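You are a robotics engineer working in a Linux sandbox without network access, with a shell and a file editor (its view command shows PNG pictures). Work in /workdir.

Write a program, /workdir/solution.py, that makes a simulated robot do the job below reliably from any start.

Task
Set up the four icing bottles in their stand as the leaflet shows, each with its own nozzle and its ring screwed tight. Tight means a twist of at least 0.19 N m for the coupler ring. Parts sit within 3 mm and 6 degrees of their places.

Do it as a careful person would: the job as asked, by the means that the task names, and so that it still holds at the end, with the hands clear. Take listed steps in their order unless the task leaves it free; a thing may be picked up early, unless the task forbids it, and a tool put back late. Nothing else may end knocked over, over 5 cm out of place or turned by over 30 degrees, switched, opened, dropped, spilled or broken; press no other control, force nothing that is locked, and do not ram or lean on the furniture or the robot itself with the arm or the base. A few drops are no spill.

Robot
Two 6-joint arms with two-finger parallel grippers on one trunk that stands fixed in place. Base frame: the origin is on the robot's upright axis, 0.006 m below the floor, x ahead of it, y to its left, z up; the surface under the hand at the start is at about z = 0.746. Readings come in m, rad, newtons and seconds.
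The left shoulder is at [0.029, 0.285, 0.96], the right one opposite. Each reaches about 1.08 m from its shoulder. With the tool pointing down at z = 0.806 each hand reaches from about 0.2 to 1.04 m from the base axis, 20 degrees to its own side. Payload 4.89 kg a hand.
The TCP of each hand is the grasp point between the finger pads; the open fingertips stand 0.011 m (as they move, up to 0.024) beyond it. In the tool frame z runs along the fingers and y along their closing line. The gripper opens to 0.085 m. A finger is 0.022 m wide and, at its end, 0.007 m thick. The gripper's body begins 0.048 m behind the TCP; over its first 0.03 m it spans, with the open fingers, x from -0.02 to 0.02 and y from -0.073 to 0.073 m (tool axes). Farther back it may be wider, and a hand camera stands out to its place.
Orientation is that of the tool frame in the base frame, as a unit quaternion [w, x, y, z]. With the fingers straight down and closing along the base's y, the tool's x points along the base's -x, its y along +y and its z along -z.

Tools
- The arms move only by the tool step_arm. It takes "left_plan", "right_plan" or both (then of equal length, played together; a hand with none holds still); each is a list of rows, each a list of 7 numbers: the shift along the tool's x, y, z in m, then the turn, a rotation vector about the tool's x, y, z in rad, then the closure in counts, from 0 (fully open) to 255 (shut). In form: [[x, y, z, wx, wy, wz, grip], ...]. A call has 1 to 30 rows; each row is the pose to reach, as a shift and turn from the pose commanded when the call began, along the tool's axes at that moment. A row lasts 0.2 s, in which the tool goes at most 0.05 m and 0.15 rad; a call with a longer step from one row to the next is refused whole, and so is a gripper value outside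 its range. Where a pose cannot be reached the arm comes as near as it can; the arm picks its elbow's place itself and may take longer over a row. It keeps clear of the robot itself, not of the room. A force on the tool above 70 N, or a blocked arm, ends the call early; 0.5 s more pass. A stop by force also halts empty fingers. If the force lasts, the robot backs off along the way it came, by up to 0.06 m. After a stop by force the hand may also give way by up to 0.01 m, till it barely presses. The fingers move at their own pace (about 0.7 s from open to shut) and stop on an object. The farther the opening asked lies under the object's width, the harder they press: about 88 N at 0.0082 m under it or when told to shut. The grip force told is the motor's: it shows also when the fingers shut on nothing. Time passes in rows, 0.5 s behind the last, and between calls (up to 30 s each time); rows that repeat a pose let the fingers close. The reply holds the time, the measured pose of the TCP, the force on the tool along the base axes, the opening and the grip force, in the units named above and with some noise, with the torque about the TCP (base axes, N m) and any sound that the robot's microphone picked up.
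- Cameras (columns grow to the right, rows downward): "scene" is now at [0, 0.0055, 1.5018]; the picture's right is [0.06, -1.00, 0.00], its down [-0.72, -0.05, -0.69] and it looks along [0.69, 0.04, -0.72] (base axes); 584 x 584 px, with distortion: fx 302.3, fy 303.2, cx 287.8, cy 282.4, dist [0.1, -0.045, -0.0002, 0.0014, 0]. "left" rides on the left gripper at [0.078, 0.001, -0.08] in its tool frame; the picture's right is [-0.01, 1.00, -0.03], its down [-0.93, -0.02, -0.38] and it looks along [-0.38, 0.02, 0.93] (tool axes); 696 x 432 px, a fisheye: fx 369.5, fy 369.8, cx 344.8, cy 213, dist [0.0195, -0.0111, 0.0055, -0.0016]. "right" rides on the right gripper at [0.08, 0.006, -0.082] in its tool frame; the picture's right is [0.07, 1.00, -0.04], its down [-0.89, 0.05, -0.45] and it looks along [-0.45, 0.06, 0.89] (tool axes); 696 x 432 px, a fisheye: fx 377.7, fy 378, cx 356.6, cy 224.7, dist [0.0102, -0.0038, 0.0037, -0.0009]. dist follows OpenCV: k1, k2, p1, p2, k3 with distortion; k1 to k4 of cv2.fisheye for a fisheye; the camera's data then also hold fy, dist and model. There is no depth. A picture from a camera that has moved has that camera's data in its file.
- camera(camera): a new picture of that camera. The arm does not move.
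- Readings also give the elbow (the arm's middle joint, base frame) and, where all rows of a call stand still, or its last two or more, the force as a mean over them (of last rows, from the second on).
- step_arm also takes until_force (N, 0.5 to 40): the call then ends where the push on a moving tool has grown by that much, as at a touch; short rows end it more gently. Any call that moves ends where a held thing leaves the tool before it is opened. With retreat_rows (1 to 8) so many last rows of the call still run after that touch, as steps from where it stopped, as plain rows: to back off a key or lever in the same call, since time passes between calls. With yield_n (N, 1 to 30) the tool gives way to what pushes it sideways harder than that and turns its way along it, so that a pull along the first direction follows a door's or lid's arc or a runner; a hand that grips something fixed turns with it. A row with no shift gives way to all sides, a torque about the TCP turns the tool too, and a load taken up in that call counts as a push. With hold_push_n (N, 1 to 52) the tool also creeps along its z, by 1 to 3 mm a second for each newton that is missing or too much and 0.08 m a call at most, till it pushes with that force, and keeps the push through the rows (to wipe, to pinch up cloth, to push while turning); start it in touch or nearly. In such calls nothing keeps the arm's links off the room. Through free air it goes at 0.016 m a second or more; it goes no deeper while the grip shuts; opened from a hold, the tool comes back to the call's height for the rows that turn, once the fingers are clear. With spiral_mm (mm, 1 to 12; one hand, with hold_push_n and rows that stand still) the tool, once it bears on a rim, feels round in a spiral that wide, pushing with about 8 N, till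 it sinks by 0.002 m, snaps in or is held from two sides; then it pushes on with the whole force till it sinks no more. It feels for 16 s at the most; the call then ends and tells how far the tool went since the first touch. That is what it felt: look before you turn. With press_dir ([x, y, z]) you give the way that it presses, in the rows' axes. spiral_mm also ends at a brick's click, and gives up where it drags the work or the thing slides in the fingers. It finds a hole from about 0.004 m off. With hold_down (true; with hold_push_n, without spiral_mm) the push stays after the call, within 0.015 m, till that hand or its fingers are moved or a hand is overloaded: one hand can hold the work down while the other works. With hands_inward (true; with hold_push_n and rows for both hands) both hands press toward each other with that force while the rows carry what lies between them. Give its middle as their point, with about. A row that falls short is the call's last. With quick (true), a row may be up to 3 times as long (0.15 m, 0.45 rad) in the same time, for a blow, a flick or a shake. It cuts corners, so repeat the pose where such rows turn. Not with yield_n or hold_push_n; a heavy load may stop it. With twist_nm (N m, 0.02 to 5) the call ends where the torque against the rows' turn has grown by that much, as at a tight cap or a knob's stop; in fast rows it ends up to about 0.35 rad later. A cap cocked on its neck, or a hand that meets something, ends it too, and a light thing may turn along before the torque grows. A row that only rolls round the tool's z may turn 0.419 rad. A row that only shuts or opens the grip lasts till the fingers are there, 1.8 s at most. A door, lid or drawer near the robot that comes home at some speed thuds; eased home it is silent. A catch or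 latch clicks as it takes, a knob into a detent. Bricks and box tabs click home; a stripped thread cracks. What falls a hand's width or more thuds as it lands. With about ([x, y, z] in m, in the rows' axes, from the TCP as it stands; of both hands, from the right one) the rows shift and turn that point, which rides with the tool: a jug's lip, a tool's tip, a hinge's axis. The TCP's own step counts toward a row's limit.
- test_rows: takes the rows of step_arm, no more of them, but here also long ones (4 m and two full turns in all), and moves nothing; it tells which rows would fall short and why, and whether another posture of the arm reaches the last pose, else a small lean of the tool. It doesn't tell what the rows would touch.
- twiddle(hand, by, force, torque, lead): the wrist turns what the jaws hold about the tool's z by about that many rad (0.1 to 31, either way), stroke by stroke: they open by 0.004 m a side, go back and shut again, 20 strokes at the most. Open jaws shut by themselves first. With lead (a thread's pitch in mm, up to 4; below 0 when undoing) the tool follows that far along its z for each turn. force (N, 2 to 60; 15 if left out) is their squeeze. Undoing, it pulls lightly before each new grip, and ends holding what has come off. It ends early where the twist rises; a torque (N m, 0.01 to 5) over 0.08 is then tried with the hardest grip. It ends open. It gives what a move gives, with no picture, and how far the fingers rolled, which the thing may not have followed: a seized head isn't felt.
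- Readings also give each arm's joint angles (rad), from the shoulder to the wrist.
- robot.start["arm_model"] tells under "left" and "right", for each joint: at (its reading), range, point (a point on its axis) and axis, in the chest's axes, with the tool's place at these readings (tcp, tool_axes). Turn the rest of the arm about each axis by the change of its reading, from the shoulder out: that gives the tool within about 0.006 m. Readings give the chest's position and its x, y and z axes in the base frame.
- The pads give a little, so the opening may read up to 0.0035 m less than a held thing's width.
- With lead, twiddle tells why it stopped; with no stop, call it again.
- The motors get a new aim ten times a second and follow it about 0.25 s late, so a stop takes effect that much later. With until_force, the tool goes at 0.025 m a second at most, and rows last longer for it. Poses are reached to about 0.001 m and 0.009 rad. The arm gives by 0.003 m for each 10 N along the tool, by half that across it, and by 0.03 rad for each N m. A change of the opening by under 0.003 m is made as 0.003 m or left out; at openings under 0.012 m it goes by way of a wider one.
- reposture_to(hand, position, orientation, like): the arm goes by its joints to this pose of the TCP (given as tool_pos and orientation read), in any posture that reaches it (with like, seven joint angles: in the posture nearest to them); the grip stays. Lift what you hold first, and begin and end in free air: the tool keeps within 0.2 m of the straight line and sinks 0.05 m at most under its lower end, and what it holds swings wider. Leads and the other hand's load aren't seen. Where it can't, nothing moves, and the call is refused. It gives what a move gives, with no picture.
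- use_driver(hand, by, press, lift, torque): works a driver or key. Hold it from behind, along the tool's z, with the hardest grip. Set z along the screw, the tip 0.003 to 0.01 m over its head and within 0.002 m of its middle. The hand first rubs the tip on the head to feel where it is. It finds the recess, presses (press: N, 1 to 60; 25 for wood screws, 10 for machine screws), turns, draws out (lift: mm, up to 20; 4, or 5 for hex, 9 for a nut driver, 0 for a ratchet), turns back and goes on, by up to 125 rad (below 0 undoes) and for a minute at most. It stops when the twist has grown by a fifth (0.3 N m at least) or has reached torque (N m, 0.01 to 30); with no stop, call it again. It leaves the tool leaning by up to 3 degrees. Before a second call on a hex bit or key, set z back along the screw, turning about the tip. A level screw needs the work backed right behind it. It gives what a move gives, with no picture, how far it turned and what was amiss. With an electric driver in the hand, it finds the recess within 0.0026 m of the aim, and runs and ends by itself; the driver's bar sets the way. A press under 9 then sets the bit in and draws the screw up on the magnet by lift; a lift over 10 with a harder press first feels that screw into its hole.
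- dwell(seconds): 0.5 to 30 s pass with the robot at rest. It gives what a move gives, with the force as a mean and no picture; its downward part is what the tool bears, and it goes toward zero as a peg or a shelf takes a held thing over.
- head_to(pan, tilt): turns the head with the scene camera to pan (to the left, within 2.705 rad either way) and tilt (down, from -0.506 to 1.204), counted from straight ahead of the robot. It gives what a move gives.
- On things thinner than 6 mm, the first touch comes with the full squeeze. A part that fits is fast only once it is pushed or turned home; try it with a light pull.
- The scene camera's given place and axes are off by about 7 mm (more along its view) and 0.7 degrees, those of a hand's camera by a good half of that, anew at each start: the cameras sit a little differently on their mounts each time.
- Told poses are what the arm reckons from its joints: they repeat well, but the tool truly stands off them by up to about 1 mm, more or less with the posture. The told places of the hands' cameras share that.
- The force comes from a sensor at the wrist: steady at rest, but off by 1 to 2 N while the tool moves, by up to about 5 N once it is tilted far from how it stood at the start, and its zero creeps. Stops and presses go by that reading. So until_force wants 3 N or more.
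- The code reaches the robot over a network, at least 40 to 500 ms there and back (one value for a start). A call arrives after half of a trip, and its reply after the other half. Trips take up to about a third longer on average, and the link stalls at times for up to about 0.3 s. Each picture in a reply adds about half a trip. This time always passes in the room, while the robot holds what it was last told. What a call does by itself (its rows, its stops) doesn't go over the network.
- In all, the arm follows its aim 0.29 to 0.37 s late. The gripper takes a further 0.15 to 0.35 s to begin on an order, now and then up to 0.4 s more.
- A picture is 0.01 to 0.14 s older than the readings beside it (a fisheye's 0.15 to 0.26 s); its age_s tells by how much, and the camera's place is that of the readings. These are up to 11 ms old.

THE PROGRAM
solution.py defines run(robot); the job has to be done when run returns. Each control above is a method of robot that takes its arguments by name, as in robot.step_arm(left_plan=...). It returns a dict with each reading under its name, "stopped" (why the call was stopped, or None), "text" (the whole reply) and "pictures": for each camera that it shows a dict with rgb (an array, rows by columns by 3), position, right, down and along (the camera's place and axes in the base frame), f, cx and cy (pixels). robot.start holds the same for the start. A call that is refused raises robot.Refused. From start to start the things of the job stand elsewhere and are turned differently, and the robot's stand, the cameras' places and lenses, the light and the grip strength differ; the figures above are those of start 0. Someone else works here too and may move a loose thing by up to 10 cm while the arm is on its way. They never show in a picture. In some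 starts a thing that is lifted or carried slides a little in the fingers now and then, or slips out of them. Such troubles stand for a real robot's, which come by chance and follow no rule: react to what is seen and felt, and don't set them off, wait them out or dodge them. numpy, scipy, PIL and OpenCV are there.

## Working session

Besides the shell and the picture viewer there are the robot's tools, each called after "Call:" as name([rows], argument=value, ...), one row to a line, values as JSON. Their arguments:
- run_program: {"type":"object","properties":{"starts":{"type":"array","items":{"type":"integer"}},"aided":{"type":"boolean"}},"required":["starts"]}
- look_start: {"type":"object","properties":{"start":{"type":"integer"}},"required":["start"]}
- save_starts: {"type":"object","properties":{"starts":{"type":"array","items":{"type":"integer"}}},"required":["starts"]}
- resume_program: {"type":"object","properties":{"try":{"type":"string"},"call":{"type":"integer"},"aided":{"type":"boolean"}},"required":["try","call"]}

Start 0 reads:
t: 0.0
left_tool_pos: [0.5984, 0.1593, 1.089]
left_orientation: [0.001, 0.0, 1.0, 0.0]
left_force: [0.0, 0.0, 0.0]
left_torque: [0.0, 0.0, 0.0]
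left_grip_width: 0.0851
left_finger_force: 0.1
left_joint angles: [0.225, 0.22, 0.0, 1.463, 1.686, 1.571, 0.225]
left_elbow: [0.149, 0.392, 1.3749]
right_tool_pos: [0.606, -0.2646, 1.1032]
right_orientation: [0.001, 0.0, 1.0, 0.0]
right_force: [0.0, 0.0, 0.0]
right_torque: [0.0, 0.0, 0.0]
right_grip_width: 0.0851
right_finger_force: 0.0
right_joint angles: [0.038, 0.145, 0.0, 1.517, 1.662, 1.571, 0.038]
right_elbow: [0.1211, -0.4107, 1.3811]
chest position: [0.0001, -0.0, 0.9599]
chest axes: [[1.0, 0.0, 0.0], [0.0, 1.0, 0.0], [0.0, 0.0, 1.0]]
head pan, tilt: [0.063, 0.803]
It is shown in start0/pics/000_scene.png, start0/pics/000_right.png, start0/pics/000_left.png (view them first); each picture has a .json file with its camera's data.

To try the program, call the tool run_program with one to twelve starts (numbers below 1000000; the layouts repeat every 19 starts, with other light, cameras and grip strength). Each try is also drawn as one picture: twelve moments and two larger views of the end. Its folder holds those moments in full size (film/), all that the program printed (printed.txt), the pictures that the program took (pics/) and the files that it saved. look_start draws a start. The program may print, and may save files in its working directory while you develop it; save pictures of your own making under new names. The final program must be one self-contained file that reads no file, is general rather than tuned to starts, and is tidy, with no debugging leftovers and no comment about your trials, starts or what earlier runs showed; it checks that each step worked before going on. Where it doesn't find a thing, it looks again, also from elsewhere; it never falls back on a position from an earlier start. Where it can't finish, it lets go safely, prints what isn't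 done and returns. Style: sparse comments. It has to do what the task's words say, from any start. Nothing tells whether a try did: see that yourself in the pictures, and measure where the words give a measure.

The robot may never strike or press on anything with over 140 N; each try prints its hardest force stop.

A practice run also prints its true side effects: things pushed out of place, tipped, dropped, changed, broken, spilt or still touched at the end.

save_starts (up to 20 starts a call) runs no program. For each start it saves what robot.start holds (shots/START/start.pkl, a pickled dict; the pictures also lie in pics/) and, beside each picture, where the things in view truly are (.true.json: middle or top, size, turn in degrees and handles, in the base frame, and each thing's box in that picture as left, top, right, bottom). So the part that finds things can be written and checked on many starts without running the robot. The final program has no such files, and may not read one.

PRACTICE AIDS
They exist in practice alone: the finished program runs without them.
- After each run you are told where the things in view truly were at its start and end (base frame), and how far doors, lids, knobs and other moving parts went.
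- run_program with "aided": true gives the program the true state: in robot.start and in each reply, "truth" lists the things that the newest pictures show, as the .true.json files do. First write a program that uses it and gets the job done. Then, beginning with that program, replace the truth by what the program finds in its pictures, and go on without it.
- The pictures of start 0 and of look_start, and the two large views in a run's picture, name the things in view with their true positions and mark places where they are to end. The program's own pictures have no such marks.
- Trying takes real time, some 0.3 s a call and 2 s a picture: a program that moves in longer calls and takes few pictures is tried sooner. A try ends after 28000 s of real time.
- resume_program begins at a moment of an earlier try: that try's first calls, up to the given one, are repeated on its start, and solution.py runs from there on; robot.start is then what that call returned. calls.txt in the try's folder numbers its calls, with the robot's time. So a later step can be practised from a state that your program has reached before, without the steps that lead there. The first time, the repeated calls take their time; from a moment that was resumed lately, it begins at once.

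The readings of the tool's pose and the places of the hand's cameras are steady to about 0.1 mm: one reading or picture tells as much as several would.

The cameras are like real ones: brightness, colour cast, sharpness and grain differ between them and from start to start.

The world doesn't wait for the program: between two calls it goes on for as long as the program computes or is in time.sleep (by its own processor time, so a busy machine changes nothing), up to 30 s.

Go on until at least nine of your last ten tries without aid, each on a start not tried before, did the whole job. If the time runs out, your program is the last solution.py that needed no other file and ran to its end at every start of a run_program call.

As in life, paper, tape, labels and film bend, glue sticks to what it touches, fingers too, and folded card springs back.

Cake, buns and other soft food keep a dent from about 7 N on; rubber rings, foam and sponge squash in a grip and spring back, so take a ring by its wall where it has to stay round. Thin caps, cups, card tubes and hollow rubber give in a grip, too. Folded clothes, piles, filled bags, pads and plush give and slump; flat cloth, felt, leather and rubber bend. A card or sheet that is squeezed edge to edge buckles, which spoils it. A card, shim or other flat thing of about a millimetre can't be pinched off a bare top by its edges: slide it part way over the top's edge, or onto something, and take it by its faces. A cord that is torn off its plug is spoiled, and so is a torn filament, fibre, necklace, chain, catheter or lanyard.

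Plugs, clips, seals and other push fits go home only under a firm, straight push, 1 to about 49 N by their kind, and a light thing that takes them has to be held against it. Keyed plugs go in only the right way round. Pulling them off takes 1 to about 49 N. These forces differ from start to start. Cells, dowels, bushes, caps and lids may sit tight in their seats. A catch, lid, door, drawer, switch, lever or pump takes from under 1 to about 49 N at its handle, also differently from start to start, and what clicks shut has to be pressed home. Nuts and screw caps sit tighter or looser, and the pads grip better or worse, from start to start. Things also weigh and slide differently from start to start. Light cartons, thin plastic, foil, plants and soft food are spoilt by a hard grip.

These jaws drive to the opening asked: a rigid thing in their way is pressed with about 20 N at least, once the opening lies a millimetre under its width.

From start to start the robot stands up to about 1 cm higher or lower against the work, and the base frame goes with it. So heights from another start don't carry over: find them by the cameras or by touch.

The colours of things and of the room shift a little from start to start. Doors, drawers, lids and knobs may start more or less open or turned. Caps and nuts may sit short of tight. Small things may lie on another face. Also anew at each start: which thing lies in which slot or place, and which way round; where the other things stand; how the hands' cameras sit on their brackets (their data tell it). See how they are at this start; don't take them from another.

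```bash
cd /workdir; ls -laR . | head -50; cat start0/pics/*.json; nproc; free -g; python3 -c "import cv2, scipy, numpy; print(cv2.__version__, scipy.__version__, numpy.__version__)"
```

```text
.:
total 16
drwxr-xr-x  4 agent agent 4096 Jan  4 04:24 .
drwxr-xr-x 22 root  root  4096 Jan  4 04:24 ..
drwxr-xr-x  2 agent agent 4096 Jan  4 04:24 pics
drwxr-xr-x  3 agent agent 4096 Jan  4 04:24 start0

./pics:
total 8
drwxr-xr-x 2 agent agent 4096 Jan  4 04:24 .
drwxr-xr-x 4 agent agent 4096 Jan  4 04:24 ..

./start0:
total 12
drwxr-xr-x 3 agent agent 4096 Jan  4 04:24 .
drwxr-xr-x 4 agent agent 4096 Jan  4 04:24 ..
drwxr-xr-x 2 agent agent 4096 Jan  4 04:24 pics

./start0/pics:
total 1232
drwxr-xr-x 2 agent agent   4096 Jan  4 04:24 .
drwxr-xr-x 3 agent agent   4096 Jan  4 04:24 ..
-rw-r--r-- 1 agent agent    275 Jan  1  1970 000_left.json
-rw-r--r-- 1 agent agent 353789 Jan  1  1970 000_left.png
-rw-r--r-- 1 agent agent    273 Jan  1  1970 000_right.json
-rw-r--r-- 1 agent agent 453446 Jan  1  1970 000_right.png
-rw-r--r-- 1 agent agent    268 Jan  1  1970 000_scene.json
-rw-r--r-- 1 agent agent 426943 Jan  1  1970 000_scene.png
{"position": [0.5201, 0.1605, 1.1691], "right": [0.0114, 0.9996, 0.0287], "down": [0.9248, -0.0215, 0.3799], "along": [0.3804, 0.0221, -0.9245], "f": 369.5, "cx": 344.8, "cy": 213.0, "fy": 369.8, "dist": [0.0195, -0.0111, 0.0055, -0.0016], "model": "fisheye", "age_s": 0.249}{"position": [0.5269, -0.2577, 1.1846], "right": [-0.07, 0.9969, 0.0366], "down": [0.8887, 0.0456, 0.4562], "along": [0.4531, 0.0645, -0.8891], "f": 377.7, "cx": 356.6, "cy": 224.7, "fy": 378.0, "dist": [0.0102, -0.0038, 0.0037, -0.0009], "model": "fisheye", "age_s": 0.23}{"position": [0.0, 0.0055, 1.5018], "right": [0.0631, -0.998, 0.0], "down": [-0.7177, -0.0454, -0.6948], "along":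 [0.6934, 0.0438, -0.7192], "f": 302.3, "cx": 287.8, "cy": 282.4, "fy": 303.2, "dist": [0.1, -0.045, -0.0002, 0.0014, 0], "model": "radial", "age_s": 0.11}2
               total        used        free      shared  buff/cache   available
Mem:               3           0           3           0           0           3
Swap:              0           0           0
4.12.0 1.16.1 2.3.5
```

View /workdir/start0/pics/000_scene.png

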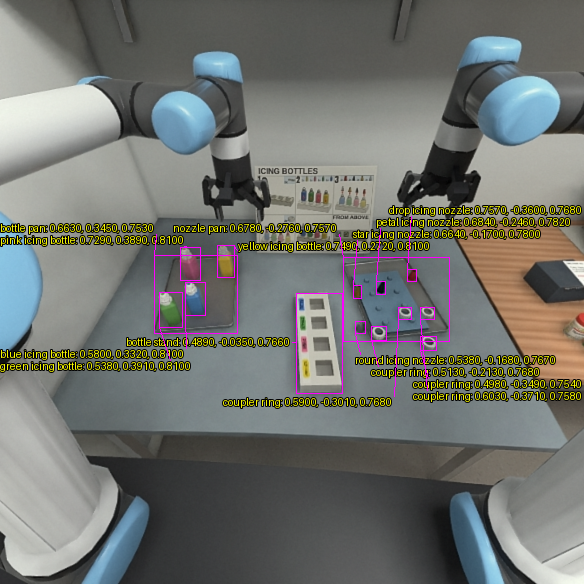

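View /workdir/start0/pics/000_right.png

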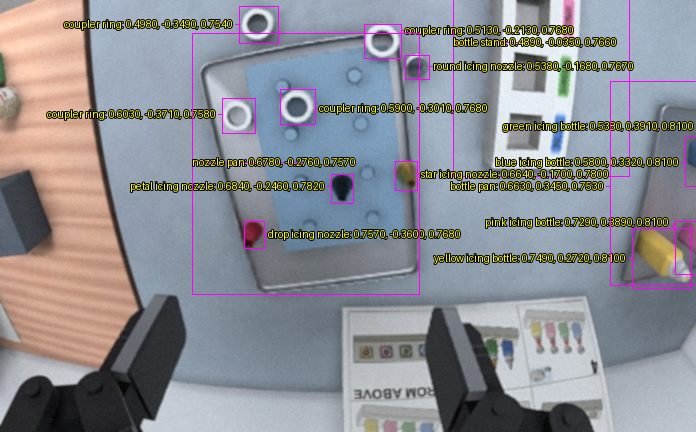

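View /workdir/start0/pics/000_left.png

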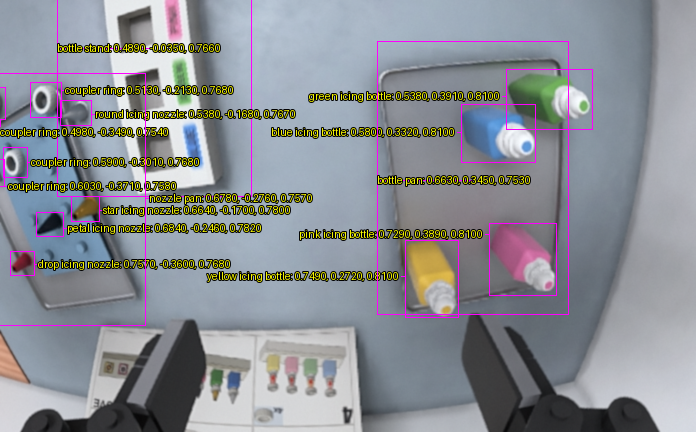

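Call:
save_starts(starts=[0,1,2,3,4,5,6,7,8,9,10,11,12,13,14,15,16,17,18])

```text
shots/0: start.pkl, pics/000_scene.true.json, pics/000_right.true.json, pics/000_left.true.json
shots/1: start.pkl, pics/000_scene.true.json, pics/000_right.true.json, pics/000_left.true.json
shots/2: start.pkl, pics/000_scene.true.json, pics/000_right.true.json, pics/000_left.true.json
shots/3: start.pkl, pics/000_scene.true.json, pics/000_right.true.json, pics/000_left.true.json
shots/4: start.pkl, pics/000_scene.true.json, pics/000_right.true.json, pics/000_left.true.json
shots/5: start.pkl, pics/000_scene.true.json, pics/000_right.true.json, pics/000_left.true.json
shots/6: start.pkl, pics/000_scene.true.json, pics/000_right.true.json, pics/000_left.true.json
shots/7: start.pkl, pics/000_scene.true.json, pics/000_right.true.json, pics/000_left.true.json
shots/8: start.pkl, pics/000_scene.true.json, pics/000_right.true.json, pics/000_left.true.json
shots/9: start.pkl, pics/000_scene.true.json, pics/000_right.true.json, pics/000_left.true.json
shots/10: start.pkl, pics/000_scene.true.json, pics/000_right.true.json, pics/000_left.true.json
shots/11: start.pkl, pics/000_scene.true.json, pics/000_right.true.json, pics/000_left.true.json
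shots/12: start.pkl, pics/000_scene.true.json, pics/000_right.true.json, pics/000_left.true.json
shots/13: start.pkl, pics/000_scene.true.json, pics/000_right.true.json, pics/000_left.true.json
shots/14: start.pkl, pics/000_scene.true.json, pics/000_right.true.json, pics/000_left.true.json
shots/15: start.pkl, pics/000_scene.true.json, pics/000_right.true.json, pics/000_left.true.json
shots/16: start.pkl, pics/000_scene.true.json, pics/000_right.true.json, pics/000_left.true.json
shots/17: start.pkl, pics/000_scene.true.json, pics/000_right.true.json, pics/000_left.true.json
shots/18: start.pkl, pics/000_scene.true.json, pics/000_right.true.json, pics/000_left.true.json
```

Call:
look_start(start=1)

```text
t: 0.0
left_tool_pos: [0.5881, 0.2555, 1.0291]
left_orientation: [0.0, 0.0, 1.0, 0.0]
left_force: [0.0, 0.0, 0.0]
left_torque: [0.0, 0.0, 0.0]
left_grip_width: 0.0852
left_finger_force: 0.1
left_joint angles: [0.058, 0.141, 0.0, 1.712, 1.854, 1.571, 0.058]
left_elbow: [0.1199, 0.4099, 1.3809]
right_tool_pos: [0.6285, -0.2814, 1.0459]
right_orientation: [0.0, 0.0, 1.0, 0.0]
right_force: [0.0, 0.0, 0.0]
right_torque: [0.0, 0.0, 0.0]
right_grip_width: 0.0852
right_finger_force: 0.0
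right_joint angles: [0.009, 0.208, 0.0, 1.59, 1.796, 1.571, 0.007]
right_elbow: [0.1479, -0.4119, 1.3758]
chest position: [0.0001, 0.0, 0.9598]
chest axes: [[1.0, 0.0, 0.0], [0.0, 1.0, 0.0], [0.0, 0.0, 1.0]]
head pan, tilt: [0.253, 0.696]
pictures: runs/002_start1/pics/000_scene.png, runs/002_start1/pics/000_right.png, runs/002_start1/pics/000_left.png
```

```bash
cd /workdir; ls -R shots/0; cat shots/0/pics/000_scene.true.json; python3 -c "
import pickle
d=pickle.load(open('shots/0/start.pkl','rb'))
for k,v in d.items():
    if k=='pictures':
        for c,p in v.items(): print(c,{a:(b if a!='rgb' else b.shape) for a,b in p.items()})
    else: print(k,repr(v))
"
```

```text
shots/0:
pics
start.pkl

shots/0/pics:
000_left.json
000_left.png
000_left.true.json
000_right.json
000_right.png
000_right.true.json
000_scene.json
000_scene.png
000_scene.true.json
{"time_s": 0.0, "things": [{"name": "bottle stand", "centre": [0.489, -0.035, 0.766], "size": [0.3, 0.1, 0.04], "yaw": -175.0, "tilt": 0, "foot_top_z": [0.746, 0.786], "box": [296, 293, 342, 393]}, {"name": "blue icing bottle", "centre": [0.58, 0.332, 0.81], "size": [0.042, 0.042, 0.12], "yaw": -76.0, "tilt": 0, "foot_top_z": [0.75, 0.87], "box": [185, 282, 205, 315]}, {"name": "green icing bottle", "centre": [0.538, 0.391, 0.81], "size": [0.042, 0.042, 0.12], "yaw": -150.0, "tilt": 0, "foot_top_z": [0.75, 0.87], "box": [159, 292, 182, 327]}, {"name": "pink icing bottle", "centre": [0.729, 0.389, 0.81], "size": [0.042, 0.042, 0.12], "yaw": 75.0, "tilt": 0, "foot_top_z": [0.75, 0.87], "box": [180, 247, 200, 280]}, {"name": "yellow icing bottle", "centre": [0.749, 0.272, 0.81], "size": [0.042, 0.042, 0.12], "yaw": 98.0, "tilt": 0, "foot_top_z": [0.75, 0.87], "box": [217, 245, 234, 277]}, {"name": "round icing nozzle", "centre":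 [0.538, -0.168, 0.767], "size": [0.026, 0.026, 0.042], "yaw": -40.0, "tilt": 0, "foot_top_z": [0.746, 0.788], "box": [355, 321, 365, 333]}, {"name": "star icing nozzle", "centre": [0.664, -0.17, 0.78], "size": [0.026, 0.026, 0.04], "yaw": 157.0, "tilt": 0, "foot_top_z": [0.76, 0.8], "box": [353, 285, 361, 298]}, {"name": "petal icing nozzle", "centre": [0.684, -0.246, 0.782], "size": [0.026, 0.026, 0.044], "yaw": 176.0, "tilt": 0, "foot_top_z": [0.76, 0.804], "box": [376, 281, 385, 294]}, {"name": "drop icing nozzle", "centre": [0.757, -0.36, 0.768], "size": [0.026, 0.026, 0.036], "yaw": -145.0, "tilt": 0, "foot_top_z": [0.75, 0.786], "box": [407, 269, 416, 281]}, {"name": "coupler ring", "centre": [0.513, -0.213, 0.768], "size": [0.036, 0.036, 0.016], "yaw": -108.0, "tilt": 0, "foot_top_z": [0.76, 0.776], "box": [371, 326, 386, 340]}, {"name": "coupler ring", "centre": [0.498, -0.349, 0.754], "size": [0.036, 0.036, 0.016], "yaw": -82.0, "tilt": 0, "foot_top_z": [0.746, 0.762], "box": [420, 336, 436, 350]}, {"name": "coupler ring", "centre": [0.603, -0.371, 0.758], "size": [0.036, 0.036, 0.016], "yaw": -98.0, "tilt": 0, "foot_top_z": [0.75, 0.766], "box": [420, 307, 434, 319]}, {"name": "coupler ring", "centre": [0.59, -0.301, 0.768], "size": [0.036, 0.036, 0.016], "yaw": 13.0, "tilt": 0, "foot_top_z": [0.76, 0.776], "box": [398, 307, 411, 319]}, {"name": "nozzle pan", "centre": [0.678, -0.276, 0.757], "size": [0.23, 0.32, 0.023], "yaw": -79.0, "tilt": 0, "foot_top_z": [0.746, 0.769], "box": [343, 257, 449, 341]}, {"name": "bottle pan", "centre": [0.663, 0.345, 0.753], "size": [0.23, 0.32, 0.014], "yaw": -82.0, "tilt": 0, "foot_top_z": [0.746, 0.76], "box": [154, 255, 237, 333]}]}stopped None
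text 't: 0.0\nleft_tool_pos: [0.5984, 0.1593, 1.089]\nleft_orientation: [0.001, 0.0, 1.0, 0.0]\nleft_force: [0.0, 0.0, 0.0]\nleft_torque: [0.0, 0.0, 0.0]\nleft_grip_width: 0.0851\nleft_finger_force: 0.1\nleft_joint angles: [0.225, 0.22, 0.0, 1.463, 1.686, 1.571, 0.225]\nleft_elbow: [0.149, 0.392, 1.3749]\nright_tool_pos: [0.606, -0.2646, 1.1032]\nright_orientation: [0.001, 0.0, 1.0, 0.0]\nright_force: [0.0, 0.0, 0.0]\nright_torque: [0.0, 0.0, 0.0]\nright_grip_width: 0.0851\nright_finger_force: 0.0\nright_joint angles: [0.038, 0.145, 0.0, 1.517, 1.662, 1.571, 0.038]\nright_elbow: [0.1211, -0.4107, 1.3811]\nchest position: [0.0001, -0.0, 0.9599]\nchest axes: [[1.0, 0.0, 0.0], [0.0, 1.0, 0.0], [0.0, 0.0, 1.0]]\nhead pan, tilt: [0.063, 0.803]'
t 0.0
left_tool_pos [0.5984, 0.1593, 1.089]
left_orientation [0.001, 0.0, 1.0, 0.0]
left_force [0.0, 0.0, 0.0]
left_torque [0.0, 0.0, 0.0]
left_grip_width 0.0851
left_finger_force 0.1
left_joint angles [0.225, 0.22, 0.0, 1.463, 1.686, 1.571, 0.225]
left_elbow [0.149, 0.392, 1.3749]
right_tool_pos [0.606, -0.2646, 1.1032]
right_orientation [0.001, 0.0, 1.0, 0.0]
right_force [0.0, 0.0, 0.0]
right_torque [0.0, 0.0, 0.0]
right_grip_width 0.0851
right_finger_force 0.0
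right_joint angles [0.038, 0.145, 0.0, 1.517, 1.662, 1.571, 0.038]
right_elbow [0.1211, -0.4107, 1.3811]
chest position [0.0001, -0.0, 0.9599]
chest axes [[1.0, 0.0, 0.0], [0.0, 1.0, 0.0], [0.0, 0.0, 1.0]]
head pan, tilt [0.063, 0.803]
scene {'position': array([0.    , 0.0055, 1.5018]), 'right': array([ 0.0631, -0.998 ,  0.    ]), 'down': array([-0.7177, -0.0454, -0.6948]), 'along': array([ 0.6934,  0.0438, -0.7192]), 'f': 302.3, 'cx': 287.8, 'cy': 282.4, 'fy': 303.2, 'dist': array([ 0.1   , -0.045 , -0.0002,  0.0014,  0.    ]), 'model': 'radial', 'age_s': 0.11, 'rgb': (584, 584, 3)}
right {'position': array([ 0.5269, -0.2577,  1.1846]), 'right': array([-0.07  ,  0.9969,  0.0366]), 'down': array([0.8887, 0.0456, 0.4562]), 'along': array([ 0.4531,  0.0645, -0.8891]), 'f': 377.7, 'cx': 356.6, 'cy': 224.7, 'fy': 378.0, 'dist': array([ 0.0102, -0.0038,  0.0037, -0.0009]), 'model': 'fisheye', 'age_s': 0.23, 'rgb': (432, 696, 3)}
left {'position': array([0.5201, 0.1605, 1.1691]), 'right': array([0.0114, 0.9996, 0.0287]), 'down': array([ 0.9248, -0.0215,  0.3799]), 'along': array([ 0.3804,  0.0221, -0.9245]), 'f': 369.5, 'cx': 344.8, 'cy': 213.0, 'fy': 369.8, 'dist': array([ 0.0195, -0.0111,  0.0055, -0.0016]), 'model': 'fisheye', 'age_s': 0.249, 'rgb': (432, 696, 3)}
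arm_model {'left': {'at': [0.22532, 0.22061, 0.0, 1.46293, 1.68529, 1.57149, 0.2248], 'range': [[-2.96706, 2.96706], [-1.65806, 1.95477], [0.0, 0.0], [0.03491, 2.86234], [-1.15192, 4.76475], [-2.96706, 2.96706], [-3.05433, 3.05433]], 'point': [[0.06, 0.42, 0.0], [0.0292, 0.2855, 0.0], [0.0292, 0.2855, 0.0], [0.1491, 0.3924, 0.4147], [0.5288, 0.3053, 0.3706], [0.5004, 0.1816, 0.3706], [0.598, 0.1592, 0.2708]], 'axis': [[0.0, 0.0, -1.0], [0.2235, 0.9747, 0.0], [0.0, 0.0, 0.0], [0.2235, 0.9747, 0.0], [-0.2235, -0.9747, 0.0], [0.9747, -0.2235, 0.0018], [-0.0019, -0.0003, 1.0]], 'slides': [False, False, False, False, False, False, False], 'tcp': [0.5983, 0.1593, 0.1288], 'tool_axes': [[-1.0, 0.0005, -0.0019], [0.0005, 1.0, 0.0003], [0.0019, 0.0003, -1.0]]}, 'right': {'at': [0.0384, 0.14416, 0.0, 1.51721, 1.66225, 1.57045, 0.03857], 'range': [[-2.96706, 2.96706], [-1.65806, 1.95477], [0.0, 0.0], [0.03491, 2.86234], [-1.15192, 4.76475], [-2.96706, 2.96706], [-3.05433, 3.05433]], 'point': [[0.06, -0.42, 0.0], [0.0547, -0.2821, 0.0], [0.0547, -0.2821, 0.0], [0.1208, -0.4107, 0.4206], [0.5109, -0.3957, 0.3851], [0.506, -0.2688, 0.3851], [0.606, -0.2649, 0.2852]], 'axis': [[0.0, 0.0, 1.0], [-0.0384, 0.9993, 0.0], [0.0, 0.0, 0.0], [-0.0384, 0.9993, 0.0], [0.0384, -0.9993, 0.0], [-0.9993, -0.0384, -0.0009], [0.0009, 0.0004, -1.0]], 'slides': [False, False, False, False, False, False, False], 'tcp': [0.6061, -0.2648, 0.1432], 'tool_axes': [[-1.0, 0.0002, -0.0009], [0.0002, 1.0, 0.0004], [0.0009, 0.0004, -1.0]]}}
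```

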